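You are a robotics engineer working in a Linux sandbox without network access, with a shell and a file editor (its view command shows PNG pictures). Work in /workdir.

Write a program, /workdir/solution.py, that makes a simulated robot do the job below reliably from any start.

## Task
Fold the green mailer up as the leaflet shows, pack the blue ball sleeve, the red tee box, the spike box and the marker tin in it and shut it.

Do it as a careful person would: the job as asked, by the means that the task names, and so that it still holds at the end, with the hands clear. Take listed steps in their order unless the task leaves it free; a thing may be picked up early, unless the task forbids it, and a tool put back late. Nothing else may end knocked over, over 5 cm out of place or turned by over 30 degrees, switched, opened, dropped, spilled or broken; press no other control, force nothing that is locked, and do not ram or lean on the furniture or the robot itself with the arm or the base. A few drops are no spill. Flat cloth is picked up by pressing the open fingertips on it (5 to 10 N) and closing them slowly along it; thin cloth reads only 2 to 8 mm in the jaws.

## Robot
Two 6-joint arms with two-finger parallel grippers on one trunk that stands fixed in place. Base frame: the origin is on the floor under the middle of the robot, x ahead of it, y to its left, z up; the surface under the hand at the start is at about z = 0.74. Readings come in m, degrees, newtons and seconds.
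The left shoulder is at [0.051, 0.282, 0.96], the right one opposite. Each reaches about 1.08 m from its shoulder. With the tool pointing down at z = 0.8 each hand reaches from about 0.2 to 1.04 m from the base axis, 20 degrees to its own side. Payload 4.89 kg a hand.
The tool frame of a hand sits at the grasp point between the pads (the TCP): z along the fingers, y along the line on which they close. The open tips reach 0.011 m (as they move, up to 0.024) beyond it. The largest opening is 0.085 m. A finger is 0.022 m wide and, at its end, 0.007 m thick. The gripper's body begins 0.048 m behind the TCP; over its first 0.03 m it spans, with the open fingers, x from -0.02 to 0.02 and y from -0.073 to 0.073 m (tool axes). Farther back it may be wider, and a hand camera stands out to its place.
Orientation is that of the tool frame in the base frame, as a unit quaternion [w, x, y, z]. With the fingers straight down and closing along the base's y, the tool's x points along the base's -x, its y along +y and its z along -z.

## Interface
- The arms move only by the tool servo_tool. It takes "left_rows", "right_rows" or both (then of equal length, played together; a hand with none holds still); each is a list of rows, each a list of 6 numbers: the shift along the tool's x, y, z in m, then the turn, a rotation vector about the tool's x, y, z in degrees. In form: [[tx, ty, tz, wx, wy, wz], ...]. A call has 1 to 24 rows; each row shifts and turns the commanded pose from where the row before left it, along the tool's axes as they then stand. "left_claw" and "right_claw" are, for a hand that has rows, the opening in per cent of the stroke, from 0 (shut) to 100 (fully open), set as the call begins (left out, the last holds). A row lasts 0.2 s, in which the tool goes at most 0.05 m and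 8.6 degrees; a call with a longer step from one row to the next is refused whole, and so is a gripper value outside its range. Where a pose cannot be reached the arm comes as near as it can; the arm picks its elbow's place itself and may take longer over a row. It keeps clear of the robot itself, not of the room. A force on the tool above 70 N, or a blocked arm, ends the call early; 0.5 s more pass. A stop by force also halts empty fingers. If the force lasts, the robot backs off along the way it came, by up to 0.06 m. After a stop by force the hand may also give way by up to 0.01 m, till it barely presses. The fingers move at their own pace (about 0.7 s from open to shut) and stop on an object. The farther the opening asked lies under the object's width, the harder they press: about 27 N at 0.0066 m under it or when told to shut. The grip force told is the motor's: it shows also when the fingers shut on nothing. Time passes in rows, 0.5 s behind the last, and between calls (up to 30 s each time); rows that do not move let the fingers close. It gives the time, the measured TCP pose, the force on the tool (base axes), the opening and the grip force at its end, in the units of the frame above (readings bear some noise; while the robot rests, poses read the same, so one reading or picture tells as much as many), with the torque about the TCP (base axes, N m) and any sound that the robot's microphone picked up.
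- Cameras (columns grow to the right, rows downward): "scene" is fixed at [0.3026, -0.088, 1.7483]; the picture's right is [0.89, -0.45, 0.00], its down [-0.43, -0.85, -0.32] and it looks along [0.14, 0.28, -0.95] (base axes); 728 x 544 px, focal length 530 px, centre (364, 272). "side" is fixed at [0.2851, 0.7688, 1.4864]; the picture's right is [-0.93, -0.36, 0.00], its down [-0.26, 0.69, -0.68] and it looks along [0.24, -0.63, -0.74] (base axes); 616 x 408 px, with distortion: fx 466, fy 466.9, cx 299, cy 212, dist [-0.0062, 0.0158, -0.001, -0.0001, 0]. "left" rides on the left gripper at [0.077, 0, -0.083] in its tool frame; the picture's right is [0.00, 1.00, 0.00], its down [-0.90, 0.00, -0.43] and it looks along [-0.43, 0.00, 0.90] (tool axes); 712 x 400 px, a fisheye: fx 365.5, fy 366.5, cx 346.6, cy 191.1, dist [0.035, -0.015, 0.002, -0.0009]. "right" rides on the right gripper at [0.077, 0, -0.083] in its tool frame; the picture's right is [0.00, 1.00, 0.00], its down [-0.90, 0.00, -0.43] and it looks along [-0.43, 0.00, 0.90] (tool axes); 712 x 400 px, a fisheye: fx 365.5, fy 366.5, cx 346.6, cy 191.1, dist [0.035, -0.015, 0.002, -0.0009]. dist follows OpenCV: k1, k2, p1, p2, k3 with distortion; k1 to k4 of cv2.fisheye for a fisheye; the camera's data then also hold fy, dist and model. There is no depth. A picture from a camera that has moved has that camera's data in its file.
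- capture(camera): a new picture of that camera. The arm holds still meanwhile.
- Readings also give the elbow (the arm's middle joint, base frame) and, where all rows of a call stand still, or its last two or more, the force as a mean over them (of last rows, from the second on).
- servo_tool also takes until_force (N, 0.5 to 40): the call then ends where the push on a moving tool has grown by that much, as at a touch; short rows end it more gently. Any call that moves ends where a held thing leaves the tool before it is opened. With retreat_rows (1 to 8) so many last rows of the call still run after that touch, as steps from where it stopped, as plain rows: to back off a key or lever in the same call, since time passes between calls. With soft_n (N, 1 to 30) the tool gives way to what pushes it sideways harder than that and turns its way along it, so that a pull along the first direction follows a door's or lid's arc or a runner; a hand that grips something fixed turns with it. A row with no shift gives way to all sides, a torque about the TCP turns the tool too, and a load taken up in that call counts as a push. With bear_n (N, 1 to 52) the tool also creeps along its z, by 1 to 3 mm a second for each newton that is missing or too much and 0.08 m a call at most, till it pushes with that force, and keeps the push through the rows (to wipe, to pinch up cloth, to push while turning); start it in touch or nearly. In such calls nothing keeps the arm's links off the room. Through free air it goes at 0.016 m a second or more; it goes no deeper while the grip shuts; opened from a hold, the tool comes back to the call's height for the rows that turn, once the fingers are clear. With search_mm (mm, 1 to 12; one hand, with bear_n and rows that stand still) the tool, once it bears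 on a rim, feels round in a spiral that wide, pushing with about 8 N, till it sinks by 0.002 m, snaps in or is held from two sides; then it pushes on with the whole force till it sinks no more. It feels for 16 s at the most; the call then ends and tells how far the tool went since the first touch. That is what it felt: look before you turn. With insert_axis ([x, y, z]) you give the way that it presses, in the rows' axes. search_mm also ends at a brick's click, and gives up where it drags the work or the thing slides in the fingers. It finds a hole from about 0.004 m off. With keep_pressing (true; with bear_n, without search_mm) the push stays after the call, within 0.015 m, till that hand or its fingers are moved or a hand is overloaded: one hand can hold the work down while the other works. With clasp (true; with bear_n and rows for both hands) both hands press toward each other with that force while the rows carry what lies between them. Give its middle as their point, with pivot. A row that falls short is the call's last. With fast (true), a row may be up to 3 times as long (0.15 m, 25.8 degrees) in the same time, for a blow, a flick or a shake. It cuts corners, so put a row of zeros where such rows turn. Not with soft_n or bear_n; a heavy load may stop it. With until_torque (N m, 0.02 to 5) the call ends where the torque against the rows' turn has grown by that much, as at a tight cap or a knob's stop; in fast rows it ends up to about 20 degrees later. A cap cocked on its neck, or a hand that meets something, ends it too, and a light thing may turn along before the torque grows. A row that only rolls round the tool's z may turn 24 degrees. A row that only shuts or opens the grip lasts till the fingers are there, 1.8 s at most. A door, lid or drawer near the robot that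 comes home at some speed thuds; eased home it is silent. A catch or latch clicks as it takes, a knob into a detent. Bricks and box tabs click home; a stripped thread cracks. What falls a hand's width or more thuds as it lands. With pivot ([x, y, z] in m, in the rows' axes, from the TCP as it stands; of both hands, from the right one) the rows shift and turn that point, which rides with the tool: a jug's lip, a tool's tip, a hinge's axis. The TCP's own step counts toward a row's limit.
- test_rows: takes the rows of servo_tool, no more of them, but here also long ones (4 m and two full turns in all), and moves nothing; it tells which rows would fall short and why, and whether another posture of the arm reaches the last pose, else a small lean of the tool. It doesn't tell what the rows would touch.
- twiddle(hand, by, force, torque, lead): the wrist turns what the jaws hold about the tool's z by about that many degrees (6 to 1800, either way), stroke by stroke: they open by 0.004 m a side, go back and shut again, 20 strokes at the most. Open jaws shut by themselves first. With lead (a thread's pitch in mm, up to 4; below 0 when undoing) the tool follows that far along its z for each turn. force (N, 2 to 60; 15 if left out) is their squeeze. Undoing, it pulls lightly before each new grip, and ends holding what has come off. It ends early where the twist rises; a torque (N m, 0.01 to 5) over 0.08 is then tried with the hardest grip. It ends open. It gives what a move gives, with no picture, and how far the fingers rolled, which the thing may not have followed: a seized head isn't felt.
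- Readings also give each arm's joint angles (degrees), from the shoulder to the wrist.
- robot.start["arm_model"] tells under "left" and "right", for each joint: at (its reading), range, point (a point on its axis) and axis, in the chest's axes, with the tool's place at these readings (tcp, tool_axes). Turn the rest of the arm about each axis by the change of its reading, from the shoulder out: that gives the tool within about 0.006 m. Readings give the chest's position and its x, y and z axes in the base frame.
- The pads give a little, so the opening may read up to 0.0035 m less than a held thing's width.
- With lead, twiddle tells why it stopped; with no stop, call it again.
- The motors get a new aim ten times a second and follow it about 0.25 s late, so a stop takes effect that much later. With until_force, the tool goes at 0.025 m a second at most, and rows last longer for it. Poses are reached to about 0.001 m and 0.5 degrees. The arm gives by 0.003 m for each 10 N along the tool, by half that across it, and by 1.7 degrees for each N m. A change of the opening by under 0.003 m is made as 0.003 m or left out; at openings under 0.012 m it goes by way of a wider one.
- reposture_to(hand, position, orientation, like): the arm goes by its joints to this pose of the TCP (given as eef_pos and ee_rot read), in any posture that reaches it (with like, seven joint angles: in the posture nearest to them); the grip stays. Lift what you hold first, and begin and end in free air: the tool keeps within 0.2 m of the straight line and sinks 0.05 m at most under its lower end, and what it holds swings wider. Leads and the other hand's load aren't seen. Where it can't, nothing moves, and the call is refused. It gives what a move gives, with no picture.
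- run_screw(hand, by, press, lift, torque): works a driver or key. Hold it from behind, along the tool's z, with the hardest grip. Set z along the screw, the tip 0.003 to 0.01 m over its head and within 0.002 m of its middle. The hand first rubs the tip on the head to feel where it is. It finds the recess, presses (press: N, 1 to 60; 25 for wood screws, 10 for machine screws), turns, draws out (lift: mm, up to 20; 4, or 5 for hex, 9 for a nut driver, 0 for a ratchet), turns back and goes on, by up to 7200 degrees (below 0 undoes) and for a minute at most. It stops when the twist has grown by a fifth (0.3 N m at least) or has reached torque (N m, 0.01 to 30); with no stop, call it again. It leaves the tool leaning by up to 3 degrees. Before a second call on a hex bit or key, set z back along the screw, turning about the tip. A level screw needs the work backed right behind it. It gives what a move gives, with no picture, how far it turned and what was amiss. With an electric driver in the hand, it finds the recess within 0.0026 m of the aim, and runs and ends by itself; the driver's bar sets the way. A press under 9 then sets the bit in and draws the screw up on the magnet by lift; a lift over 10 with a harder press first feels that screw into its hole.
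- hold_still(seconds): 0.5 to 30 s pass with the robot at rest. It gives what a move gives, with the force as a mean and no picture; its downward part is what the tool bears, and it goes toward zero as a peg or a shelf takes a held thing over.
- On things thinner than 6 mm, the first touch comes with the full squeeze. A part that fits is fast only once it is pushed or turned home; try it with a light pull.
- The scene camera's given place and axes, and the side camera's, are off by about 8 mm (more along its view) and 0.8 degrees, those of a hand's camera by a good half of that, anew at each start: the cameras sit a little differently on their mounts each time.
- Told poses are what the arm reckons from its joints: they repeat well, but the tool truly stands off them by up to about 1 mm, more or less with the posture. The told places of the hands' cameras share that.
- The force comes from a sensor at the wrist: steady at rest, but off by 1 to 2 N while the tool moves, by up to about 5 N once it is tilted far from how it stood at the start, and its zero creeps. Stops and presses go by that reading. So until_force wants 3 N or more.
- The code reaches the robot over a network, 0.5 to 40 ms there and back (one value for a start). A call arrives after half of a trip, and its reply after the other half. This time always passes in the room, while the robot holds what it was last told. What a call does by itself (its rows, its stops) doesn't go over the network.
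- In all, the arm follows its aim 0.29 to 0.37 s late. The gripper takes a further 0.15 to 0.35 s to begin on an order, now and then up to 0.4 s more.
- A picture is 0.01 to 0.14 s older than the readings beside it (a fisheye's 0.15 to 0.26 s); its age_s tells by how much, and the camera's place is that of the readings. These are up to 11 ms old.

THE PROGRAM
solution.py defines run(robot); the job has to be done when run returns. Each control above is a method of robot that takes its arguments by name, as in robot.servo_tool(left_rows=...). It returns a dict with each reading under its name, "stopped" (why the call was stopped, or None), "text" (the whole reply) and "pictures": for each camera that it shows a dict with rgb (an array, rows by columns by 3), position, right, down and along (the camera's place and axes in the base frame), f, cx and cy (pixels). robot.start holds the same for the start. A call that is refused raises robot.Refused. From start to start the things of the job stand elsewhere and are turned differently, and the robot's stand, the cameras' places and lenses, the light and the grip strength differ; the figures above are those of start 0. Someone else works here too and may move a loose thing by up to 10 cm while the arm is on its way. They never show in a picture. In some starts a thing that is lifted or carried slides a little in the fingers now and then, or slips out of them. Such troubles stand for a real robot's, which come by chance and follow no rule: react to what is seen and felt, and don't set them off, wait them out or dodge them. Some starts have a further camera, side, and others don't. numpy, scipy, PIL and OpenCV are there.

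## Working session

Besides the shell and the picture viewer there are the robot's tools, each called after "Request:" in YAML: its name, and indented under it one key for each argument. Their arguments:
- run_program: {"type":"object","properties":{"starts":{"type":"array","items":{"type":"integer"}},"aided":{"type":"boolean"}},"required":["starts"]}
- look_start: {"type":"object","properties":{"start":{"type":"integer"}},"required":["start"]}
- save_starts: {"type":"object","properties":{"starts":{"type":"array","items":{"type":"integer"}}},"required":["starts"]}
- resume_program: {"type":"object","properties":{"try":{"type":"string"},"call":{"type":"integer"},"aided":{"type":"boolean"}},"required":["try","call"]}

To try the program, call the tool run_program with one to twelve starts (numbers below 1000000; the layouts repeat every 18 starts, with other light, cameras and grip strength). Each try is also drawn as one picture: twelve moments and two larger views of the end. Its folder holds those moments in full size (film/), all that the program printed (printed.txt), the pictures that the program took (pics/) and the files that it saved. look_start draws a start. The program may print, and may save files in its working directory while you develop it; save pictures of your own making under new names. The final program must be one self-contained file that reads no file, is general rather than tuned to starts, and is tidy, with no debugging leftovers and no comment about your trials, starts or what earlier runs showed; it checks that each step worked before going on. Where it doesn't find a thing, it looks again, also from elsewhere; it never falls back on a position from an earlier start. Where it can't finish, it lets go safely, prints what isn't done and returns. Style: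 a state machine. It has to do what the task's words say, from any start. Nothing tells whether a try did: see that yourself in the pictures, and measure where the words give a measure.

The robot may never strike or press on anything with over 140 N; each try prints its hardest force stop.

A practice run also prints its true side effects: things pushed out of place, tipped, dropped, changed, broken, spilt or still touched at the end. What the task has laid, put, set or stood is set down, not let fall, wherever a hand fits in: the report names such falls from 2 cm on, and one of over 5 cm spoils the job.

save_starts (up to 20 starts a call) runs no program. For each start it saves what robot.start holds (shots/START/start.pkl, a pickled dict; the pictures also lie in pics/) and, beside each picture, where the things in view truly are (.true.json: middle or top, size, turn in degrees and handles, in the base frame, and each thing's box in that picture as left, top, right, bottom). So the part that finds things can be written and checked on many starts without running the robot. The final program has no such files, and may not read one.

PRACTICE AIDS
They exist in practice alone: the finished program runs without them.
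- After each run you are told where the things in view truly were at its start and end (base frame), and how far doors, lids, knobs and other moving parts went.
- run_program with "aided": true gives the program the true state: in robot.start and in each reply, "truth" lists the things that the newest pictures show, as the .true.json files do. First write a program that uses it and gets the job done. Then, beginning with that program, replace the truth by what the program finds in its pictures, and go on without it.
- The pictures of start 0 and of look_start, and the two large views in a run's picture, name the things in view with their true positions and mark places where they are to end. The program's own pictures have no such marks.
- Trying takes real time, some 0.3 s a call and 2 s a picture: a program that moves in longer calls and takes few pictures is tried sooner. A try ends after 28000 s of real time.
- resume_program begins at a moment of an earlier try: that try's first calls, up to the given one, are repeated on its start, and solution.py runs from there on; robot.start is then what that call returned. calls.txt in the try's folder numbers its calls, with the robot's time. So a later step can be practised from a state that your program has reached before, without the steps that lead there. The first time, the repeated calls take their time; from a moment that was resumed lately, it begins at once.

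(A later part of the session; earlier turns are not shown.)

```bash
cd /workdir; cat src/p6*.py
```

```text
# ------------------------------------------------------------------ poses on the mailer

DOWN = attitude(0)
SKIM = 0.9  # the height of a fingertip that clears the table and still meets the edge of flat card
WATCH = tip_at((205, -15, 180), attitude(0, 26, 0), FULL_OPENING)

# Where a hand holds the mailer down: (u, v), attitude, opening, force.
SPOTS = {"back wall": ((20, 94), attitude(0, 22, 40), 0, 22),
         "floor": ((30, 18), attitude(0, 32, 15), 0, 17),
         "flap": ((195, 0), attitude(0, 10, 0), FULL_OPENING, 23),
         "inside": ((40, -1), attitude(-45, 12, -45), 0, 20)}

# The hand's lean, the way it leans and its camera's side, by the angle of the flap that it pushes.
EAR_HAND = {"back": [(-38, 40, 15, 0), (-15, 40, 0, 0), (10, 36, -10, -15), (35, 30, -30, -35),
                     (60, 24, -50, -60), (90, 20, -60, -80), (160, 20, -65, -90)],
            "front": [(-38, 10, 0, -45), (90, 12, 0, -60), (160, 20, 25, -90)]}
WING_HAND = [(-12, 35, 55, 0), (20, 32, 40, -5), (45, 28, 25, -15), (70, 25, 5, -30),
             (95, 25, -15, -40), (120, 30, -30, -45), (140, 40, -35, -45), (165, 50, -40, -45)]

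# prize: (how deep it is gripped, the camera's side, where it is set down: u, v, z).
# The sleeve is set down in the middle, where the gripper clears the walls, and pushed back from there.
PLACES = {SLEEVE.name: (15, 0, (0, 0, CARD)), SPIKES.name: (14, -90, (-14, -19, CARD)),
          TIN.name: (12, -90, (26, -21, CARD)), TEES.name: (7, 0, (-34, -18, CARD + SPIKES.height))}


def grip_width(prize):
    return prize.length if PLACES[prize.name][1] else prize.width


def edge_pose(hinge, azimuth, point, lean=0.0):
    """Shut fingers outside a flap, with their inner bottom edge at (outward, up) from its hinge."""
    place = hinge + point[0] * heading(azimuth)
    return tip_at((*place, point[1]), attitude(azimuth, lean, azimuth), at=(-TIP_X, 0))


def flap_pose(folds, name, point, gap, lean, toward, camera):
    """Shut fingers whose tip stands `gap` off a flap's outer face, at that point of the flat blank."""
    frame, rotation = panel_frames(folds)[name], attitude(camera, lean, toward)
    return tip_at(apply(frame, (*point, -CARD / 2 - gap - tip_support(rotation, frame[:3, 2]))), rotation)


def in_notch(corner, gap, height):
    """Shut fingers in the notch between a flat side wall and the ear behind (1) or before (-1) it."""
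    return tip_at((149 + TIP_X + gap, corner * (57.5 + TIP_Y + gap), height), DOWN)


def rolled(angle):
    """A turn of the tool about its closing line that leans the wrist toward the camera's side."""
    return pose(turn((0, 1, 0), -angle))


def end_grip(u, azimuth, lengths, angles, depth=6.0):
    """Fingers astride the last panel of a chain that starts at the back crease."""
    (out, up), slope = along_chain(lengths, angles, sum(lengths) - depth)
    return pose(attitude(0, 90 - slope, azimuth), (u, HALF_DEPTH + out * np.sign(azimuth), up))


def tuck_grip(u, back, lid, tuck, depth=5.0):
    return end_grip(u, 90, (BACK, LID, TUCK), (back, lid, tuck), depth)


def on_inner_wall(outer, rim, inner, along, gap=0.0):
    """(u, z) of a point that stands `gap` off the inner side wall's outer face."""
    point, _ = along_chain((OUTER, RIM, INNER), (outer, rim, inner), OUTER + RIM + along, CARD / 2 + gap)
    return point + (HALF_WIDTH, 0)


def astride(inner_tip, lean, opening):
    """Open fingers across a side wall, with the inner one's pad at (u, z)."""
    u, z = inner_tip + opening / 2 * heading(-lean)
    return tip_at((u, 0, z), attitude(-90, lean, 0), opening)


# ------------------------------------------------------------------ the folding and packing

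class Folder(Hands):
    """The steps of the job. Creases spring back, so each flap is bent well past its place and kept there."""

    far_hand = LEFT

    def fold(self, name):
        return self.mailer.folds.get(name, 0.0)

    def look(self, expected=None):
        raise NotImplementedError

    def leave(self, paths):
        """Leave by these paths for the places beside the mailer from which the hands' cameras see it."""
        self.holds.update(dict.fromkeys(paths))
        self.move(paths)
        self.move({side: [WATCH] for side in paths}, dict.fromkeys(paths, FULL_OPENING))

    def carry(self, goal):
        """Move both hands, and the mailer that they hold, to the goal's place."""
        shifts = [blend(self.frame, goal.frame, k / 4) @ inverse(self.frame) for k in range(1, 5)]
        self.mailer, self.frame = goal, goal.frame
        self.follow({side: [shift @ aim for shift in shifts] for side, aim in self.aims.items()}, {}, step=15)

    def hover(self, spot, height):
        place, rotation, opening, _ = SPOTS[spot]
        return tip_at((*place, height), rotation, opening)

    def hold(self, side, spot, by=()):
        """Hold the mailer down at that spot, unless the hand does so already."""
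        if self.holds[side] != spot:
            place, rotation, opening, force = SPOTS[spot]
            self.holds[side] = None
            self.go(side, [self.raised(side, 60), *by, self.hover(spot, 100)], opening)
            self.press(side, (*place, CARD), rotation, opening, force)
            self.holds[side] = spot

    def nick(self, side, hinge, azimuth, length):
        """Lift a flap that lies flat by its cut edge, till its crease takes a set.

        One fingertip presses against the edge and raises it a little. The other finger then takes
        over lower down, so that the edge cannot slip off its tip.
        """
        opening, spacing = 30, 18.5

        def at(out, up, yaw=-5, roll=2):
            rotation = turn((0, 0, 1), yaw) @ turn((*heading(azimuth), 0), roll) @ attitude(azimuth, -2, azimuth)
            place = hinge + (out + spacing * abs(heading(yaw)[1])) * heading(azimuth)
            return tip_at((*place, up + spacing * heading(roll)[1]), rotation, opening, at=(-TIP_X, 0))

        def pushing():
            return (self.force(side) - idle)[:2] @ heading(azimuth)

        def lifted(angle, yaw, roll):
            radius = length - 3 - min(angle / little, 1)
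            return at(*((reach + 3 - length, SKIM) + radius * heading(angle)), yaw, roll)

        little = np.degrees(11 / length)
        for _ in range(3):
            self.go(side, [at(length + 10, 30), at(length + 10, 4)], opening)
            idle, reach = self.force(side), length - 1.5
            self.go(side, [at(length + 7, SKIM), at(reach, SKIM)], step=3)
            for _ in range(5):
                if pushing() > 7:
                    break
                reach -= min(3, (9.5 - pushing()) / 3)
                self.go(side, [at(reach, SKIM)])
            self.require(pushing() > 5, "the finger found no edge")
            self.go(side, sweep(lifted, [(0, -5, 2), (little, -5, 2), (little, -5, -12), (little, 0, -12), (little, 4, -12)], 3)
                    + sweep(lifted, [(little, 4, -12), (30, 4, -12)], 8))
            if pushing() > 2:
                break
            self.go(side, [shifted(self.aim(side), *(12 * heading(azimuth)), 10)])
        self.require(pushing() > 2, "the edge slips off the finger")
        out, up = (length + 15) * heading(53)
        self.go(side, sweep(lifted, [(30, 4, -12), (58, 4, -12)], 9) + [at(out, up, 4, -12), at(length + 14, up)])

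    def scoop(self, side, u, azimuth, length, keys, roll=0.0):
        """Raise the edge of panels that hang on the back crease with the far one of the open fingers."""
        opening, way = 64, np.sign(azimuth)

        def under(angle, lean, depth):
            (out, up), _ = along_chain([length], [angle], off=CARD / 2)
            return tip_at((u, HALF_DEPTH + way * out, up), attitude(0, lean, azimuth), opening,
                          at=(0, -way * opening / 2)) @ pose(position=(0, 0, depth)) @ rolled(roll)

        beside = shifted(under(*keys[0]), dv=10 * way)
        self.go(side, [shifted(beside, dz=80), beside, under(*keys[0])], opening)
        self.go(side, sweep(under, keys, 5))

    def cage(self, corner, goal):
        """Slide the flat blank between two fingers that stand in opposite notches of its outline."""
        def fingers(*stations):
            return {side: [in_notch(side * corner, gap, z) for gap, z in stations] for side in HAND}

        self.move(fingers((7, 80)), dict.fromkeys(HAND, 0))
        self.look()
        self.move(fingers((7, 80), (7, 6), (7, 3), (7, SKIM), (1.2, SKIM)))
        self.carry(goal)
        self.move(fingers((7, SKIM), (7, 80)))
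        self.look()

    def slide(self, side, goal):
        """Slide the mailer by its front wall."""
        wall = end_grip(25, -90, (2 * HALF_DEPTH, FRONT), (0, 90), 7)
        self.leave({each: [self.raised(each, 100)] for each in HAND})
        self.go(side, [shifted(wall, 120, -20, 80), shifted(wall, dz=80), wall], 50)
        self.grip(side, wall, CARD)
        self.carry(goal)
        self.release(side, 40)
        self.leave({side: [shifted(wall, dz=80), shifted(wall, 120, -20, 80)]})
        self.look()

    def crease_back(self):
        """Bend the back crease from the front, where little force is needed, and stand the front wall up."""
        def grip(tilt, front):
            return end_grip(25, -90, (2 * HALF_DEPTH, FRONT), (tilt, front), 7)

        hinge, length = (15, HALF_DEPTH), 2 * HALF_DEPTH + FRONT
        self.move({RIGHT: [self.hover("back wall", 100)], LEFT: [edge_pose(hinge, -90, (length + 10, 70))]},
                  dict.fromkeys(HAND, 0))
        self.look()
        self.hold(RIGHT, "back wall")
        if self.fold("tilt") + self.fold("back") < 9:
            self.nick(LEFT, hinge, -90, length)
        self.scoop(LEFT, 25, -90, length, [(8, 10, 12), (25, 20, 20), (66, 20, 27)])
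        self.grip(LEFT, grip(70, 0), CARD)
        self.wait(2)
        self.go(LEFT, sweep(grip, [(70, 0), (34, 56)], 6))
        self.holds[RIGHT] = None
        self.go(RIGHT, [shifted(self.aim(RIGHT), 30, 10, 40), shifted(self.aim(RIGHT), 110, -20, 130)])
        self.go(LEFT, sweep(grip, [(34, 56), (0, 90)], 5))
        self.hold(RIGHT, "floor")
        self.release(LEFT, 64)
        self.leave({LEFT: [shifted(self.aim(LEFT), dv=-22), shifted(self.aim(LEFT), 0, -22, 70)]})
        self.look({"tilt": 0, "back": 26, "front": 42})

    def raise_front(self):
        def by_edge(angle, drop):
            return edge_pose(hinge, -90, along_chain([FRONT], [angle], off=CARD / 2)[0] - (0, drop))

        def by_face(angle, along, lean):
            return edge_pose(hinge, -90, along_chain([FRONT], [angle], along, CARD / 2)[0], lean)

        hinge = (30, -HALF_DEPTH)
        self.hold(RIGHT, "floor")
        self.go(LEFT, [edge_pose(hinge, -90, (74, 100)), edge_pose(hinge, -90, (70, 14))]
                + sweep(by_edge, [(25, 16), (90, 14)], 5) + sweep(by_face, [(90, 51, 0), (156, 53, 0)], 7), 0)
        since = self.reading["t"]
        self.holds[RIGHT] = None
        self.go(RIGHT, [self.hover("floor", 90), self.hover("flap", 100)], FULL_OPENING)
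        self.look({"front": 152, "left front ear": -50, "right front ear": -50})
        self.hold(RIGHT, "flap")
        self.wait(9 - (self.reading["t"] - since))
        path = sweep(by_face, [(156, 53, 0), (80, 56, 5)], 6)
        self.go(LEFT, path)
        self.leave({LEFT: [shifted(path[-1], 0, -10, 80)]})
        self.look({"front": 90, "left front ear": -28, "right front ear": -28})

    def raise_back(self):
        """Swing the back wall over by the tuck flap, and press it down with the other hand."""
        def tuck(back, lid, flap, depth=5):
            return tuck_grip(10, back, lid, flap, depth) @ rolled(roll)

        def on_wall(angle, gap):
            (out, up), _ = along_chain([BACK], [angle], 52, CARD / 2 + gap)
            return tip_at((55, HALF_DEPTH + out, up), attitude(0, 15, 0), at=(-TIP_X, TIP_Y))

        side, roll = self.far_hand, 20 if self.far_hand == RIGHT else 0
        self.hold(-side, "flap")
        if self.holds[side]:
            self.leave({side: [self.raised(side, 100)]})
        start = np.clip(self.fold("back") - 7, 10, 70)
        self.scoop(side, 10, 90, BACK + LID + TUCK, [(start, 10, 14), ((start + 84) / 2, 10, 17), (84, 4, 29)], roll)
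        self.grip(side, tuck(88, 1, 1), CARD)
        self.go(side, sweep(tuck, [(88, 1, 1), (105, 6, -16), (138, 6, -39)], 4))
        above = shifted(on_wall(135, 0), dz=70)
        self.holds[-side] = None
        self.go(-side, [self.hover("flap", 120), above, on_wall(135, 8)], 0)
        self.move({-side: sweep(on_wall, [(135, 8), (156, 0)], 5), side: sweep(tuck, [(138, 6, -39), (149, -26, -33)], 5)})
        self.wait(9)
        self.move({-side: sweep(on_wall, [(156, 0), (135, 8)], 3) + [above],
                   side: sweep(tuck, [(149, -26, -33), (135, 3, -33)], 3)})
        self.hold(-side, "flap", [self.hover("flap", 120)])
        self.go(side, sweep(tuck, [(135, 3, -33), (92, 8, 12), (92, 0, -2)], 4))
        self.release(side, 50)
        self.leave({side: [tuck(92, 0, -2, -40), shifted(tuck(92, 0, -2, -40), 180)]})
        self.look({"back": 88, "lid": 0, "tuck": 0, "left back ear": -12, "right back ear": -12})

    def turn_flap(self, side, name, at, start, entry, leave):
        """Sweep a flap round its crease from outside, keep it overbent, and let it come back."""
        before = shifted(at(start, 10), *entry)
        self.go(side, [shifted(before, 20, 0, 60), before, at(start, 10)], 0)
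        self.go(side, sweep(at, [(start, 0), (159, 0)], 16))
        self.wait(8)
        path = sweep(at, [(159, 0), (88, 6)], 5)
        self.go(side, path + [shifted(path[-1], *leave)])
        self.leave({side: [self.raised(side, 120)]})
        self.look({name: 91})

    def fold_ear(self, side, wall):
        def at(angle, gap):
            return flap_pose({wall: self.fold(wall), f"right {wall} ear": angle}, f"right {wall} ear",
                             (137.5, 84.5 if wall == "back" else -84.5), gap, *lookup(EAR_HAND[wall], angle))

        name = f"{HAND[side]} {wall} ear"
        if self.holds[side]:
            self.leave({side: [self.raised(side, 100)]})
        self.hold(-side, "flap")
        self.turn_flap(side, name, at, -34 if wall == "back" else -44, (30, 0, 25), (35, 0, 0))

    def square_walls(self):
        """Push the front and back walls upright again after the ears have eased them outward."""
        def at(*points):
            return [tip_at(point, DOWN) for point in points]

        def behind(u, angle):
            out, up = 212 * heading(angle)
            return tip_at((u, HALF_DEPTH + TIP_Y + out, up), attitude(0, 20, 0))

        start = self.fold("back") + 0.7 * self.fold("lid") - 12
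        self.hold(LEFT, "flap")
        self.go(RIGHT, at((20, -102, 110), (20, -102, 52)), 0)
        self.go(RIGHT, at((20, -62.5, 52)), step=8, rest=1)
        self.go(RIGHT, at((20, -95, 52), (20, -100, 110)) + [behind(205, 115), behind(205, start), behind(60, start)])
        self.go(RIGHT, sweep(behind, [(60, start), (60, 98)], 10), rest=2)
        self.go(RIGHT, [behind(60, 85), behind(60, 70), behind(205, 70)])
        self.leave({RIGHT: [self.aim(RIGHT)], LEFT: [self.hover("flap", 100)]})
        self.look({"front": 90, "back": 88, "tuck": 5})

    def grip_wall(self):
        """Hold the box by its latched right wall."""
        if self.holds[RIGHT] != "grip":
            wall = tip_at((97.3, 0, 35), attitude(-90), 9)
            self.go(RIGHT, [shifted(wall, dz=70), wall], 32)
            self.grip(RIGHT, wall, 9.6)

    def fold_side(self, side):
        """Bend the three creases of a side wall one by one, then squeeze it till its tabs drop into the floor."""
        def pushing(outer, rim, inner, along, gap, drop, lean):
            u, z = on_inner_wall(outer, rim, inner, along, gap)
            return edge_pose((0, -8), 0, (u, max(z - drop, 1.5)), lean)

        def folding(outer, rim, inner, lean, gap):
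            return astride(on_inner_wall(outer, rim, inner, 40, gap), lean, opening)

        def closing(rim, inner, along, height):
            tip = on_inner_wall(90, rim, inner, along)
            out, up = (102.3, height) - tip
            return tip, max(0, np.degrees(np.arctan2(-up, out))), np.hypot(out, up)

        hand, hinge = HAND[side], (HALF_WIDTH + OUTER + RIM, 0)
        if side == RIGHT:
            self.hold(LEFT, "inside", [shifted(self.hover("inside", 110), 160, -45), shifted(self.hover("inside", 110), 0, -35)])
        else:
            self.grip_wall()
        self.look()
        self.go(side, [edge_pose(hinge, 0, (INNER + 10, 110))], 0)
        self.nick(side, hinge, 0, INNER)

        self.go(side, [edge_pose((0, -8), 0, (250, 8))]
                + sweep(pushing, [(outer, 8, inner, INNER, -1, drop, 0) for outer, inner, drop in
                                  ((0, 12, 16), (0, 27, 20), (5, 44, 20), (15, 54, 20), (28, 54, 20))], 3))
        keys = [(28, 8, 54, 45.5, -1, 0, 0), (60, 8, 56, 45.5, 0, 0, 0), (92, 8, 56, 45.5, 0, 0, 0)]
        self.go(side, sweep(pushing, keys, 4), rest=10)
        self.go(side, sweep(pushing, [keys[-1], (60, 8, 36, 45.5, 0, 0, 0), (40, 8, 25, 45.5, 10, 0, 0)], 3))

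        keys = [(46, 0, 30, 11, 0, 0, 25), (90, 4, 38, 11, 0, 0, 5), (91, 30, 45, 11, 0, 0, -8),
                (91, 60, 45, 11, 0, 0, -15), (91, 80, 45, 11, 0, 0, -18)]
        self.go(side, [pushing(46, 0, 30, 11, 22, 0, 25), pushing(*keys[0])] + sweep(pushing, keys, 3))
        for _ in range(4):
            height = self.tip(side)[2]
            if height > 69.9:
                self.go(side, [shifted(self.aim(side), dz=-min(3, 1.3 * (height - 69.3)))])
        self.wait(2)
        self.go(side, sweep(pushing, [(91, 90, 45, 11, 0, 0, -18), (88, 55, 35, 11, 2, 0, -5),
                                      (60, 45, 30, 11, 8, 0, 0), (45, 40, 30, 11, 25, 0, 0)], 2))

        _, lean, opening = closing(53, 41, 40, 29)
        self.go(side, [self.raised(side, 130), folding(50, 48, 33, 50, 50), folding(50, 48, 33, 50, 12)], opening)
        self.go(side, sweep(folding, [(50, 48, 33, 50, 12), (50, 48, 33, 50, 0), (70, 50, 35, 46, 0),
                                      (90, 53, 41, lean, 0)], 3))
        for key in ((68, 47, 40, 29), (75, 55, 42, 28), (80, 64, 46, 25), (82, 73, 50, 22), (82, 82, 52, 20)):
            tip, lean, opening = closing(*key)
            self.go(side, [astride(tip, lean, opening)], opening)
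        for inner, opening in ((85.2, 17), (89.2, 13), (92.2, 10), (94, 7)):
            self.go(side, [astride((inner, 19), 0, opening)], opening, rest=1)
        squeezed = self.opening(side)
        self.release(side, 16)
        self.go(side, [self.raised(side, 90)])
        self.require(squeezed < 11.5, f"the {hand} wall does not close")
        self.press(side, (97, 0, 70), attitude(-90), 0, 17)
        self.leave({each: [self.raised(each, 115)] for each in {side, LEFT}})
        self.look({f"{hand} outer": 90, f"{hand} rim": 81, f"{hand} inner": 99})

    def open_lid(self):
        """Bend the lid back out of the way, which also creases the tuck flap."""
        def tuck(lid, flap, depth=5):
            return tuck_grip(30, 89, lid, flap, depth)

        self.grip_wall()
        seen = tuck_grip(30, self.fold("back"), self.fold("lid"), self.fold("tuck"))
        clear = seen @ pose(position=(0, 0, -65))
        self.go(LEFT, [shifted(clear, 170), clear, seen], 60)
        self.grip(LEFT, seen, CARD)
        self.go(LEFT, sweep(tuck, [(self.fold("lid"), self.fold("tuck")), (-51, 95)], 8))
        self.wait(6)
        self.go(LEFT, sweep(tuck, [(-51, 95), (-24, 52)], 4))
        self.release(LEFT, 40)
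        self.release(RIGHT, 30)
        self.move({LEFT: [tuck(-24, 52, -50)], RIGHT: [shifted(self.aim(RIGHT), 0, -20, 0)]})
        self.leave({LEFT: [shifted(self.aim(LEFT), 170)], RIGHT: [self.raised(RIGHT, 110)]})
        self.look({"lid": -25, "tuck": 52})

    def pick(self, prize):
        raise NotImplementedError

    def put(self, prize):
        """Set the gripped prize down in the box, and push it aside where the next one needs room."""
        depth, camera, (u, v, floor) = PLACES[prize.name]
        width = grip_width(prize)
        height = floor + prize.height - depth

        def at(u, v, z):
            return tip_at((u, v, z), attitude(camera), width)

        self.go(RIGHT, [at(200, -70, 118), at(u, -30, 118), at(u, min(v, -4), 78 + prize.height - depth)], step=40)
        touched = self.go(RIGHT, [at(u, v, 62 + prize.height - depth), at(u, v, height - 6)], step=10, until_force=4)
        self.require(touched and self.tip(RIGHT)[2] < height + 12, f"the {prize.name} does not go down into the box")
        self.release(RIGHT, width + 6)
        self.go(RIGHT, [self.raised(RIGHT, 70), at(u, -22, 110)])

    def nudge(self, start, end, height):
        """Push something along the box's floor with the shut fingers."""
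        rotation = attitude(-90, 3, -90)
        self.go(RIGHT, [tip_at((*start, 100), rotation), tip_at((*start, 75), rotation)], 0)
        blocked = self.go(RIGHT, [tip_at((*start, height), rotation)], step=10, until_force=6)
        self.require(not blocked, "there is no room for the fingers beside a prize")
        self.go(RIGHT, [tip_at((*end, height), rotation)], step=8, rest=1)
        back = np.add(end, start) / 2
        self.go(RIGHT, [tip_at((*back, height), rotation), tip_at((*back, 110), rotation)])

    def pack(self, prize):
        self.pick(prize)
        self.put(prize)

    def fold_wing(self, side):
        def at(angle, gap):
            return flap_pose({"back": 89, "lid": -24, "right wing": angle}, "right wing", (132, 191), gap,
                             *lookup(WING_HAND, angle))

        name = f"{HAND[side]} wing"
        self.leave({RIGHT: [self.raised(RIGHT, 110)]})
        grip = tuck_grip(10, 89, -24, 52, 10) @ rolled(25)
        clear = grip @ pose(position=(0, 0, -70))
        self.go(-side, [shifted(clear, 150), clear, grip], 60)
        self.grip(-side, grip, CARD)
        self.turn_flap(side, name, at, -8, (45, 0, 15), (55, 0, 10))
        self.release(-side, 40)
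        self.leave({-side: [clear, shifted(clear, 150)]})
        self.look({"lid": -24, "tuck": 52})

    def shut_lid(self):
        """Bring the lid down with the tuck flap squeezed inward between the fingers, and ease it in."""
        opening = 38

        def from_behind(lid, tuck, gap):
            (out, up), slope = along_chain((BACK, LID, TUCK), (89, lid, tuck), BACK + LID + 36, CARD / 2 + gap)
            corner = TIP_Y * np.clip((190 - slope) / 20, 0, 1)
            return tip_at((0, HALF_DEPTH + out, up), DOWN, opening, at=(0, opening / 2 + corner))

        def over_crease(lid, tuck, lean):
            """The pose astride the crease, and how far from it the rear finger rests on the lid."""
            crease, slope = along_chain((BACK, LID), (90, lid))
            span = opening * heading(lean) + CARD / 2 * (heading(slope + tuck - 90) - heading(slope - 90))
            on_tuck, on_lid = np.linalg.solve(-np.array([heading(slope + tuck), heading(slope)]).T, span)
            out, up = (crease + on_tuck * heading(slope + tuck) + CARD / 2 * heading(slope + tuck - 90)
                       + opening / 2 * heading(lean))
            return tip_at((0, HALF_DEPTH + out, up), attitude(0, lean, -90), opening), on_lid

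        first = from_behind(-24, 52, 18)
        self.go(LEFT, [shifted(first, 190, -40, 40), shifted(first, dz=50), first], opening - 2)
        self.go(LEFT, sweep(from_behind, [(-24, 52, 18), (-24, 52, 0), (0, 95, 0)], 4))
        keys = [(15, 112, 0), (30, 120, 0), (45, 124, 8), (57, 124, 17), (67, 123, 24)]
        self.go(LEFT, [over_crease(*keys[0])[0]], step=10)
        for pair in zip(keys, keys[1:]):
            self.go(LEFT, sweep(lambda *key: over_crease(*key)[0], pair, 3))
        along = BACK + LID - over_crease(*keys[-1])[1]
        for lid, lean, wider in ((73, 22, 41), (79, 16, 48), (85, 10, 62), (92, 8, 66)):
            (out, up), _ = along_chain((BACK, LID), (90, lid), along, CARD / 2)
            self.go(LEFT, [tip_at((0, HALF_DEPTH + out, up), attitude(0, lean, -90), wider, at=(0, -wider / 2))],
                    wider, step=3)
        self.wait(5)
        self.leave({LEFT: [self.raised(LEFT, 160)]})
        self.look({"lid": 88, "tuck": 92})

    def seat_lid(self):
        self.go(LEFT, [tip_at((0, -40, 110), DOWN), tip_at((0, -40, 80), DOWN)], 0)
        self.go(LEFT, [tip_at((0, -40, 64), DOWN)], step=3, rest=2)
        self.wait(5)
        self.leave({LEFT: [self.raised(LEFT, 130)]})
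        self.look({"lid": 90, "tuck": 90})
```

```bash
cd /workdir; cat src/p8*.py; cat src/p7*.py; cat dev/shim.py; cat dev/mk.sh dev/sum.sh dev/sub.py
```

```text
# ------------------------------------------------------------------ the job

ASIDE = tip_at((480, 0, 330), attitude(0, 30, 0), FULL_OPENING)
OVERHEAD = tip_at((140, 0, 190), attitude(-80, 8, 0), FULL_OPENING)
CAMERAS = ("scene", "left", "right")
PRIZES = (SLEEVE, SPIKES, TIN, TEES)
WELL_SEEN, SURE_MATCH = 0.55, 0.93


class Job(Folder):
    """Adds what takes eyes: finding things, choosing where to work, picking, and getting out of trouble."""

    def __init__(self, robot):
        super().__init__(robot)
        self.mounts, self.places, self.made = {}, {}, set()
        self.mailer, self.table, self.board, self.carried = Mailer(450, 35, -90), None, None, None

    def views(self, cameras=CAMERAS):
        self.wait(0.5)
        tools = self.tools()
        for side in HAND:
            free = not self.holds[side] and np.linalg.norm(self.force(side)) < 4
            if free and np.linalg.norm((tools[side] - self.aims[side])[:3, 3]) > 2:
                self.aims[side] = tools[side]
        return [View(camera, self.robot.capture(camera=camera)["pictures"][camera], tools, self.mounts)
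                for camera in cameras]

    def views_from(self, frame, tool):
        """Pictures with both hands at that pose of a frame on the table."""
        self.follow({side: [frame @ mirrored(side, tool)] for side in HAND}, dict.fromkeys(HAND, FULL_OPENING))
        return self.views()

    def survey(self):
        """Find the flat blank, true the cameras up on it, and chart what else is on the table."""
        self.mounts.clear()
        aside = self.views_from(on_table(450, 35, -90), ASIDE)
        mailer, seen, _ = fit_mailer(aside[:1], search_mailer(aside[0], Mailer(0, 0, 0), range(0, 360, 10)))
        self.require(seen > WELL_SEEN, "the mailer is not to be seen")
        self.frame = on_table(np.clip(mailer.x, 440, 650), mailer.y, -90)
        views = aside + self.views_from(self.frame, WATCH) + self.views_from(self.frame, OVERHEAD)
        mailer, _, _ = fit_mailer([view for view in views if view.camera != "scene"], mailer, reaches=(50, 30, 14))
        self.mailer, seen, _ = fit_mailer(views, mailer, cameras=CAMERAS, reaches=(30, 14, 8, 4, 3, 3))
        self.require(seen > 0.7, "the pictures of the mailer do not agree")
        self.frame = self.mailer.frame
        self.chart(aside[0])

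    def chart(self, view):
        found = [find_thing([view], replace(prize, x=600, y=0), 500) for prize in PRIZES if prize.name not in self.made]
        found = [prize for prize, match in found if match > SURE_MATCH]
        if self.board is None:
            self.require(found, "no prize is to be seen")
            x, y = np.median([(prize.x, prize.y) for prize in found], axis=0)
            self.board, _ = find_thing([view], replace(BOARD, x=x, y=y), 120)
        self.places = {prize.name: find_thing([view], prize, 12, self.board)[0] for prize in found}
        self.table = Table(view, self.mailer, [self.board, *self.places.values()])

    def loose_folds(self):
        """The folds that have been bent and that no latched wall fixes."""
        latched = [hand for hand in HAND.values() if self.fold(f"{hand} outer") > 82]
        return [name for name in self.mailer.folds if name in ("lid", "tuck", "left wing", "right wing")
                or not (len(latched) == 2 or name.split()[0] in latched)]

    def sight(self, views, mailer, doubted):
        """The mailer as the views show it, starting from a guess in which the doubted folds may be far off."""
        doubts = {**dict.fromkeys(self.loose_folds(), 3), **dict.fromkeys(doubted, 12)}
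        mailer, _, _ = fit_mailer(views, mailer, doubts, reaches=(14, 8))
        return fit_mailer(views, scan_folds(views, mailer, doubted), doubts)[:2]

    def look(self, expected=None):
        """Bring the mailer's place and folds up to date; `expected` are the folds that should have changed."""
        expected = expected or {}
        guess = replace(self.mailer, folds={**self.mailer.folds, **expected})
        views = self.views()
        mailer, seen = self.sight(views, guess, expected)
        if seen < WELL_SEEN:
            other = search_mailer(views[0], guess, range(-40, 41, 8))
            mailer, seen = max((mailer, seen), self.sight(views, other, expected), key=lambda pair: pair[1])
        self.require(seen > 0.3, "the mailer is not to be seen")
        self.mailer, self.frame = mailer, mailer.frame
        self.require(np.hypot(mailer.x - guess.x, mailer.y - guess.y) < 25, "the mailer has been moved")

    def make_room(self, states, far_hands, carries):
        """Slide the mailer to where the arms have room for these states, unless they have it already."""
        actions = [STATES[state].action for state in states if not STATES[state].done(self, state)]
        for _ in range(3):
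            plans = []
            for far_hand in far_hands:
                work = Rehearsal(actions, self.mailer.folds, far_hand)
                for carry in carries:
                    carrying = Rehearsal([lambda hands: carry(hands, None)], self.mailer.folds)
                    there, here, goal = best_place(self.table, self.mailer, work, carrying)
                    handicap = 300 if far_hand == RIGHT else 0
                    plans += [(here + handicap - 100, far_hand, None, None), (there + handicap, far_hand, carry, goal)]
            _, self.far_hand, carry, goal = min(plans, key=lambda plan: plan[0])
            if carry is None:
                return
            carry(self, goal)

    def place_blank(self):
        self.make_room(FIRST_FOLDS, (LEFT, RIGHT), [methodcall("cage", corner) for corner in (-1, 1)])

    def place_tray(self):
        self.make_room(LATER_STEPS, (LEFT,), [methodcall("slide", side) for side in HAND])

    def over(self, prize, height):
        """The pose for gripping the prize, with the fingertips at that height."""
        u, v, _ = apply(inverse(self.frame), (prize.x, prize.y, 0))
        camera = prize.yaw - self.mailer.yaw + PLACES[prize.name][1]
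        camera = -90 if prize.is_round else wrapped(camera + 45, 180) - 45
        return tip_at((u, v, height), attitude(camera), grip_width(prize))

    def seek(self, prize):
        """Look for the prize all over the table, with the hands out of the way."""
        self.leave({side: [self.raised(side, 130)] for side in HAND})
        self.chart(self.views_from(on_table(450, 35, -90), ASIDE)[0])
        self.move({side: [WATCH] for side in HAND})
        self.require(prize.name in self.places, f"the {prize.name} is not to be seen")

    def pick(self, prize):
        if prize.name not in self.places:
            self.seek(prize)
        opening = grip_width(prize) + 18
        self.go(RIGHT, [self.raised(RIGHT, 118)] + [shifted(self.raised(RIGHT, 118), 200)] * int(self.tip(RIGHT)[0] < 150))
        for _ in range(3):
            last = self.places.pop(prize.name)
            self.go(RIGHT, [self.over(last, 118)], opening)
            prize, match = find_thing(self.views(("scene", "right")), last, 115, self.board)
            self.require(match > SURE_MATCH, f"the {prize.name} is no longer there")
            self.places[prize.name] = prize
            if np.hypot(prize.x - last.x, prize.y - last.y) < 10:
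                break
        top = prize.base + prize.height
        grip = self.over(prize, top - PLACES[prize.name][0])
        self.go(RIGHT, [self.over(prize, top + 25)])
        self.require(not self.go(RIGHT, [grip], step=10, until_force=6), f"the fingers land on the {prize.name}")
        self.grip(RIGHT, grip, grip_width(prize) - 1, grip_width(prize) - 8)
        self.carried = grip
        self.go(RIGHT, [shifted(grip, dz=30), self.over(prize, 118)], step=40)

    def put(self, prize):
        super().put(prize)
        self.carried = None

    def as_far_as_possible(self, side, tool, opening=None):
        with suppress(OutOfReach):
            self.go(side, [tool], opening)

    def let_go(self):
        """Put back what the hand carries, free both hands and take them out beside the mailer."""
        if self.carried is not None and self.holds[RIGHT] and self.opening(RIGHT) > 30:
            height = shifted(self.carried, dz=110)
            self.go(RIGHT, [self.raised(RIGHT, 118), tip_at((200, -70, 118), self.aim(RIGHT)[:3, :3]), height])
            self.go(RIGHT, [shifted(self.carried, dz=-4)], step=10, until_force=4)
        self.carried = None
        for side in sorted(HAND, key=lambda side: self.holds[side] in SPOTS):
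            if self.holds[side] == "grip":
                self.release(side, min(self.opening(side) + 22, FULL_OPENING))
            self.holds[side] = None
            if self.tip(side)[0] < 170 or self.tip(side)[2] < 150:
                self.as_far_as_possible(side, self.aim(side) @ pose(position=(0, 0, -45)))
                self.as_far_as_possible(side, self.raised(side, 280 if self.tip(side)[0] < 170 else 150))
                self.as_far_as_possible(side, shifted(self.aim(side), max(0, 205 - self.tip(side)[0])))
            self.as_far_as_possible(side, WATCH, FULL_OPENING)

    def recover(self, state):
        """After a failed step: get clear and see how things stand."""
        self.made -= {"place the blank", "place the tray"}
        if self.table is None:
            return
        for action in (self.let_go, self.let_go, lambda: self.look({name: self.fold(name) for name in STATES[state].folds})):
            try:
                action()
            except Failed as trouble:
                print(f"while recovering: {trouble}")


def methodcall(name, *first):
    return lambda hands, *more: getattr(hands, name)(*first, *more)


@dataclass
class State:
    """An action, the folds that it bends, and the test that its result stands."""
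    action: object
    folds: tuple = ()
    test: object = None
    once: bool = False

    def done(self, job, name):
        return (name in job.made or not self.once) and (self.test is None or self.test(job))


def bent(**least):
    return lambda job: all(job.fold(name.replace("_", " ")) > angle for name, angle in least.items())


STATES = {
    "survey": State(methodcall("survey"), once=True),
    "place the blank": State(methodcall("place_blank"), test=lambda job: "place the blank" in job.made or job.fold("front") > 15),
    "crease the back": State(methodcall("crease_back"), ("tilt", "back", "front"), bent(back=12, front=15)),
    "raise the front wall": State(methodcall("raise_front"), ("front",), bent(front=68)),
    "raise the back wall": State(methodcall("raise_back"), ("back", "lid", "tuck"), bent(back=68)),
    "place the tray": State(methodcall("place_tray"), test=lambda job: "place the tray" in job.made or job.fold("lid") > 20),
    **{f"fold the {hand} {wall} ear": State(methodcall("fold_ear", side, wall), (f"{hand} {wall} ear",),
                                            bent(**{f"{hand} {wall} ear": 60}))
       for side, hand in HAND.items() for wall in ("back", "front")},
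    "square the walls": State(methodcall("square_walls"), ("front", "back"), bent(front=78, back=78), once=True),
    **{f"latch the {hand} wall": State(methodcall("fold_side", side), (f"{hand} outer", f"{hand} rim", f"{hand} inner"),
                                       bent(**{f"{hand} outer": 82}))
       for side, hand in reversed(HAND.items())},
    "open the lid": State(methodcall("open_lid"), ("lid", "tuck"),
                          lambda job: job.fold("lid") < -12 or TEES.name in job.made and not 15 < job.fold("lid") < 78),
    SLEEVE.name: State(methodcall("pack", SLEEVE), once=True),
    "push the sleeve back": State(methodcall("nudge", (0, -39), (0, -1), 34), once=True),
    SPIKES.name: State(methodcall("pack", SPIKES), once=True),
    "push the spike box aside": State(methodcall("nudge", (28, -19), (-4, -19), 14), once=True),
    TIN.name: State(methodcall("pack", TIN), once=True),
    TEES.name: State(methodcall("pack", TEES), once=True),
    **{f"fold the {hand} wing": State(methodcall("fold_wing", side), (f"{hand} wing",), bent(**{f"{hand} wing": 75}))
       for side, hand in reversed(HAND.items())},
    "shut the lid": State(methodcall("shut_lid"), ("lid", "tuck"), bent(lid=78)),
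    "seat the lid": State(methodcall("seat_lid"), ("lid",), bent(lid=84), once=True),
}
FIRST_FOLDS, LATER_STEPS = list(STATES)[2:5], list(STATES)[6:]
ATTEMPTS = 4


def work(job):
    """The state machine: the next state is always the first one whose result does not stand."""
    attempts = dict.fromkeys(STATES, 0)
    while waiting := [name for name, state in STATES.items() if not state.done(job, name)]:
        name = waiting[0]
        attempts[name] += 1
        if attempts[name] > (ATTEMPTS if not name.startswith("place") else 30):
            job.recover(name)
            print("Not done:", "; ".join(waiting))
            return
        try:
            STATES[name].action(job)
            job.made.add(name)
            job.require(STATES[name].done(job, name), "it did not hold")
        except Failed as trouble:
            print(f"{name}: {trouble}")
            job.made.discard(name)
            job.recover(name)
    print("The mailer is folded, packed and shut.")


def run(robot):
    work(Job(robot))
# ------------------------------------------------------------------ where on the table to work

class Rehearsal(Folder):
    """Goes through steps without the robot and collects the poses that they ask of the hands."""

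    def __init__(self, actions, folds, far_hand=LEFT):
        self.mailer, self.frame, self.reading = Mailer(0, 0, 0, dict(folds)), np.eye(4), {"t": 0}
        self.aims = {side: mirrored(side, WATCH) for side in HAND}
        self.holds, self.far_hand, self.kept = dict.fromkeys(HAND), far_hand, []
        for action in actions:
            action(self)
        self.poses = {side: np.array([aims[side] for aims in self.kept]) for side in HAND}

    def play(self, rows, openings, options):
        if not self.kept:
            self.kept.append({**self.aims, **rows[-1]})
            rows = rows[-1:]
        for row in rows:
            self.aims = {**self.aims, **row}
            wrists = [apply(aims[side], (60, 0, -250)) for side in HAND for aims in (self.aims, self.kept[-1])]
            if max(np.linalg.norm(np.diff(wrists, axis=0)[::2], axis=1)) > (12 if row is rows[-1] else 45):
                self.kept.append(self.aims)

    def look(self, expected=None):
        self.mailer.folds.update(expected or {})

    def tools(self):
        return self.aims

    def opening(self, side):
        return 0.0

    def force(self, side):
        return np.zeros(3)

    def ignore(self, *arguments):
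        pass

    require = wait = carry = pick = ignore


def hand_margins(table, frame, poses):
    """The least spare reach, gap between the arms and gap to things on the table over these poses."""
    tools = {side: frame @ poses[side] for side in HAND}
    (left, radii, left_spare), (right, _, right_spare) = (arm_shape(side, tools[side]) for side in (LEFT, RIGHT))
    squares = (left ** 2).sum(-1)[:, :, None] + (right ** 2).sum(-1)[:, None] - 2 * left @ right.transpose(0, 2, 1)
    apart = (np.sqrt(squares.min(0)) - radii[:, None] - radii).min()
    both = np.concatenate(list(tools.values()))
    spheres = HAND_SPHERES[:, :3] @ both[:, :3, :3].transpose(0, 2, 1) + both[:, None, :3, 3]
    return min(left_spare.min(), right_spare.min()), apart, (table.clearance(spheres) - HAND_SPHERES[:, 3]).min()


def shortfall(margins, wanted):
    """A cost that grows slowly as margins fall below those wanted, and fast once they are used up."""
    return float((np.maximum(0, np.subtract(wanted, margins)) ** 2 + 10 * np.minimum(0, margins) ** 2).sum())


def best_place(table, mailer, work, carrying):
    """The place where the rehearsed work fits best: (cost there, cost of staying, mailer there).

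    `carrying` is the rehearsal of how the hands take hold of the mailer to slide it.
    """
    card = np.vstack([apply(frame, EDGES[name][0][::3]) for name, frame in panel_frames(mailer.folds).items()])
    pressed = [(u, v, 0) for u, v in rectangle(-200, 200, -45, 45)]
    here = min(5, table.clearance(apply(mailer.frame, card)).min())

    def cost(step):
        frame = mailer.changed(("x", "y", "yaw"), step).frame
        total = shortfall([*hand_margins(table, frame, work.poses), table.clearance(apply(frame, card)).min(),
                           table.support(apply(frame, pressed)).min()], [28, 10, 25, 22, 15])
        if any(step):
            frames = [blend(mailer.frame, frame, share) for share in (0, 0.25, 0.5, 0.75, 1)]
            margins = np.min([hand_margins(table, between, carrying.poses) for between in frames[::2]], axis=0)
            passing = min(table.clearance(apply(between, card)).min() for between in frames) - here
            total += 60 + shortfall([*margins, passing], [12, 0, 8, 0])
        return total + 0.004 * (step[0] ** 2 + step[1] ** 2) + 0.04 * step[2] ** 2

    steps = [(x, y, wrapped(yaw - mailer.yaw))
             for x in range(-120, 121, 60) for y in range(-120, 121, 60) for yaw in (-135, -112, -90)]
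    simplex = np.vstack([np.zeros(3), np.diag([25, 25, 8])])
    found = min((minimize(cost, start, method="Nelder-Mead", options={"initial_simplex": start + simplex, "maxfev": 70})
                 for start in sorted(steps, key=cost)[:2]), key=lambda result: result.fun)
    return found.fun, cost((0, 0, 0)), mailer.changed(("x", "y", "yaw"), found.x)


# ================= dev shim =================
import os, pickle, builtins, time, traceback, glob
TN={'back wall':'back','front wall':'front','lid':'lid','tuck flap':'tuck'}
for _h in ('left','right'): TN.update({_h+' lid wing':_h+' wing',_h+' back ear':_h+' back ear',_h+' front ear':_h+' front ear',_h+' outer wall':_h+' outer',_h+' wall top':_h+' rim',_h+' inner wall':_h+' inner'})
PN={SLEEVE.name:'blue ball sleeve',TEES.name:'red tee box',SPIKES.name:'spike box',TIN.name:'marker tin'}
def short(n): return ''.join(w[0].upper() if w in('left','right') else w[:2] for w in n.split())
def true_mailer(tr):
    t=tr['green mailer']; m=Mailer(t['centre'][0]*1000,t['centre'][1]*1000,t['yaw'],{v:tr['green mailer '+k]['now'] for k,v in TN.items() if 'green mailer '+k in tr})
    P=[];Q=[]
    for k,v in TN.items():
        if 'green mailer '+k in tr and ('wall' in k or k in('lid','tuck flap')) and 'pivot' in tr['green mailer '+k]:
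            par,c,_,_=PANELS[v]; P.append((par,c)); Q.append(np.array(tr['green mailer '+k]['pivot'][:2])*1000)
    if P:
        F=panel_frames(m.folds); A=np.array([apply(F[par],[*c,0])[:2] for par,c in P]+[[0,0]]); B=np.array(Q+[[m.x,m.y]])
        ok=np.linalg.norm(apply(m.frame,np.c_[A,0*A[:,0]])[:,:2]-B,axis=1)<2.5
        A,B=A[ok],B[ok]
        if ok.sum()>3:
            a,b=A-A.mean(0),B-B.mean(0); yaw=np.degrees(np.arctan2((a[:,0]*b[:,1]-a[:,1]*b[:,0]).sum(),(a*b).sum()))
            c=B.mean(0)-turn((0,0,1),yaw)[:2,:2]@A.mean(0); m=Mailer(c[0],c[1],m.yaw+np.clip(wrapped(yaw-m.yaw),-.5,.5),m.folds)
    return m
def log(*a):
    with open('log.txt','a') as f: builtins.print(*a,file=f)
def print(*a): log('!!',*a); builtins.print(*a)
def V(x): return '(%s)'%' '.join('%.1f'%v for v in x)
class Counting:
    def __init__(s,robot,n=0): s.r,s.n,s.start,s.Refused,s.truth=robot,n,robot.start,robot.Refused,{}; s.note(robot.start)
    def note(s,r): s.now={t['name']:t for t in r.get('truth',[])}; s.truth.update(s.now)
    def __getattr__(s,k):
        def f(**kw):
            r=getattr(s.r,k)(**kw); s.n+=1; s.note(r); return r
        return f
class Dev(Job):
    last={}; nv=0; state=''; expected=None
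    def line(s,tag,sides):
        r=s.robot; o=[]
        for k,v in TN.items():
            t=r.now.get('green mailer '+k)
            if t and abs(t['now']-s.last.get(v,0))>=2: o.append('%s=%.0f'%(short(v),t['now'])); s.last[v]=t['now']
        t=r.now.get('green mailer')
        if t:
            p=apply(inverse(s.frame),np.array(t['centre'])*1000); q='| %.0f %.0f %.0f y%.0f t%s'%(*p,wrapped(t['yaw']-np.degrees(np.arctan2(s.frame[1,0],s.frame[0,0]))),t.get('tilt'))
            o.append(q)
        x=[l[:170] for l in s.reading['text'].split('\n') if not l.startswith(('t:','left_','right_','chest','left joints','right joints','stops so'))]
        x=['(%s%.0f)'%(HAND[h][0],np.linalg.norm(s.force(h))) for h in HAND if h not in sides and np.linalg.norm(s.force(h))>2.5]+x
        log('#%d t%.0f'%(r.n,s.reading['t']),tag,*['%s%s F%s w%.1f'%(HAND[h][0].upper(),V(s.tip(h)),V(s.force(h)),s.opening(h)) for h in sides],*o,*x)
    def caller(s):
        return '.'.join([f.name for f in traceback.extract_stack() if f.name not in('caller','play','follow','move','go','<lambda>','wait','line')][-1:])
    def play(s,rows,openings,options):
        try: return super().play(rows,openings,options)
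        finally: s.line(s.caller(),list(rows[0]))
    def views(s,cameras=CAMERAS):
        vs=super().views(cameras); s.nv+=1; os.makedirs('d',exist_ok=True)
        pickle.dump(dict(state=s.state,call=s.robot.n,pics={v.camera:{**v.lens,'rgb':cv2.imencode('.png',v.lens['rgb'])[1]} for v in vs},tools=s.tools(),truth=dict(s.robot.truth),mounts=dict(s.mounts),
            mailer=(s.mailer.x,s.mailer.y,s.mailer.yaw,dict(s.mailer.folds)),expected=s.expected,holds=dict(s.holds)),open('d/%03d.pkl'%s.nv,'wb'))
        s.expected=None
        return vs
    def report(s,tag):
        if 'green mailer' not in s.robot.truth: log('  ',tag,'v%d'%s.nv,'%.0f %.0f %.1f'%(s.mailer.x,s.mailer.y,s.mailer.yaw),getattr(s,'seen',''),*['%s=%.0f'%(short(k),v) for k,v in s.mailer.folds.items()]); return
        t=true_mailer(s.robot.truth); m=s.mailer; d=apply(inverse(t.frame),[m.x,m.y,740])
        log('  ',tag,'v%d'%s.nv,'err',V([d[0],d[1],wrapped(m.yaw-t.yaw)]),getattr(s,'seen',''),*['%s=%.0f/%.0f'%(short(k),m.folds.get(k,0),v) for k,v in t.folds.items() if abs(v-m.folds.get(k,0))>5])
        if TRUTH:
            s.mailer=Mailer(t.x,t.y,t.yaw,{k:t.folds.get(k,0) for k in m.folds}); s.frame=s.mailer.frame
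    def sight(s,*a):
        r=super().sight(*a); s.seen='seen %.2f'%r[1]; return r
    def look(s,expected=None):
        s.expected=expected or {}
        try: super().look(expected)
        finally: s.report('LOOK')
    def chart(s,view):
        s.report('CHART'); super().chart(view); log('   mounts',{k:V(v) for k,v in s.mounts.items()},[(p.name,round(p.x),round(p.y),round(p.yaw),p.base) for p in [s.board,*s.places.values()]])
        np.savez_compressed('table.npz',inside=s.table.inside.astype(np.float16),room=s.table.room.astype(np.float16))
    def carry(s,goal): log('   CARRY to %.0f %.0f %.0f far %d'%(goal.x,goal.y,goal.yaw,s.far_hand)); super().carry(goal)
    def prize_line(s,tag,p):
        t=s.robot.truth.get(PN[p.name])
        if t: log('  ',tag,p.name,V(apply(inverse(s.frame),np.array(t['centre'])*1000)),'yaw',round(wrapped(t['yaw']-s.mailer.yaw,180)),'tilt',t.get('tilt'))
    def pick(s,p):
        super().pick(p); q=s.places[p.name]; log('   PICKED',p.name,V(apply(inverse(s.frame),(q.x,q.y,740))),round(wrapped(q.yaw-s.mailer.yaw,180)),q.base); s.prize_line('TRUE',p)
    def put(s,p):
        super().put(p)
        if DUMP_PUT: s.views(('scene','right'))
        s.prize_line('PUT',p)
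    def nudge(s,*a):
        super().nudge(*a)
        if DUMP_PUT: s.views(('scene','right'))
        for p in PRIZES:
            if p.name in s.made: s.prize_line('NUDGED',p)
    def save(s):
        pickle.dump(dict(n=s.robot.n,truth=s.robot.truth,aims=s.aims,holds=s.holds,frame=s.frame,mounts=s.mounts,made=s.made,far=s.far_hand,nv=s.nv,mailer=vars(s.mailer),
            places={k:vars(v) for k,v in s.places.items()},board=s.board and vars(s.board)),open('s%04d.pkl'%s.robot.n,'wb'))
    def load(s,d,n):
        q=pickle.load(open('%s/s%04d.pkl'%(d,n),'rb')); s.robot.n=n; s.robot.truth={**q['truth'],**s.robot.truth}
        s.aims,s.holds,s.frame,s.mounts,s.made,s.far_hand,s.nv=(q[k] for k in('aims','holds','frame','mounts','made','far','nv'))
        s.mailer=Mailer(**q['mailer']); s.places={k:Thing(**v) for k,v in q['places'].items()}; s.board=Thing(**q['board'])
        z=np.load(d+'/table.npz'); s.table=Table.__new__(Table); s.table.inside,s.table.room=z['inside'].astype(float),z['room'].astype(float)
        np.savez_compressed('table.npz',**z)
class Quit(BaseException): pass
def run(robot):
    job=Dev(Counting(robot)); fails=[0]
    if RESUME: job.load(glob.glob('/workdir/runs/%s'%RESUME[0])[0],RESUME[1])
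    def wrap(name,action):
        def f(h):
            if h is job:
                job.state=name; log('=====',name,'#%d'%job.robot.n,'t%.0f'%job.reading['t']); job.save()
                if name==STOP or fails[0]>=MAXFAIL: raise Quit
            action(h)
        return f
    for name,st in STATES.items(): st.action=wrap(name,st.action)
    rec=job.recover
    def recover(n): fails[0]+=1; log('===== RECOVER',n); rec(n)
    job.recover=recover
    try:
        if 'HOOK' in globals(): HOOK(job)
        work(job)
    except Quit: pass
    except Exception: log(traceback.format_exc()); raise
    log('END t%.0f'%job.reading['t'])
#!/bin/bash
# usage: mk.sh "TRUTH=1; STOP='x'" [extra files]
cd /workdir; o="$1"; shift
cat src/p[0-8]*.py dev/shim.py > solution.py; echo "TRUTH=0; STOP=None; MAXFAIL=99; RESUME=None; DUMP_PUT=0" >> solution.py; echo "$o" >> solution.py
for f in "$@"; do cat $f >> solution.py; done
python3 -m py_compile solution.py
#!/bin/bash
# short summary of runs: failures and ends
for d in /workdir/runs/$1_start*; do echo "== $(basename $d)"; awk '/^=====/{st=$0} /^!!/{print substr(st,7) " -> " substr($0,4,150)} /^END/{print substr(st,7) " " $0} /Traceback|Error/{print}' $d/log.txt; done
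def sub(f,a,b):
    f='/workdir/src/'+[x for x in __import__('os').listdir('/workdir/src') if x.startswith(f)][0] if len(f)==2 else f
    s=open(f).read(); assert s.count(a)==1,(f,a,s.count(a)); open(f,'w').write(s.replace(a,b))
def between(f,a,b,new):
    f='/workdir/src/'+[x for x in __import__('os').listdir('/workdir/src') if x.startswith(f)][0] if len(f)==2 else f
    s=open(f).read(); assert s.count(a)==1,(f,a,s.count(a)); i=s.index(a); j=s.index(b,i+1); open(f,'w').write(s[:i]+new+s[j:])
```

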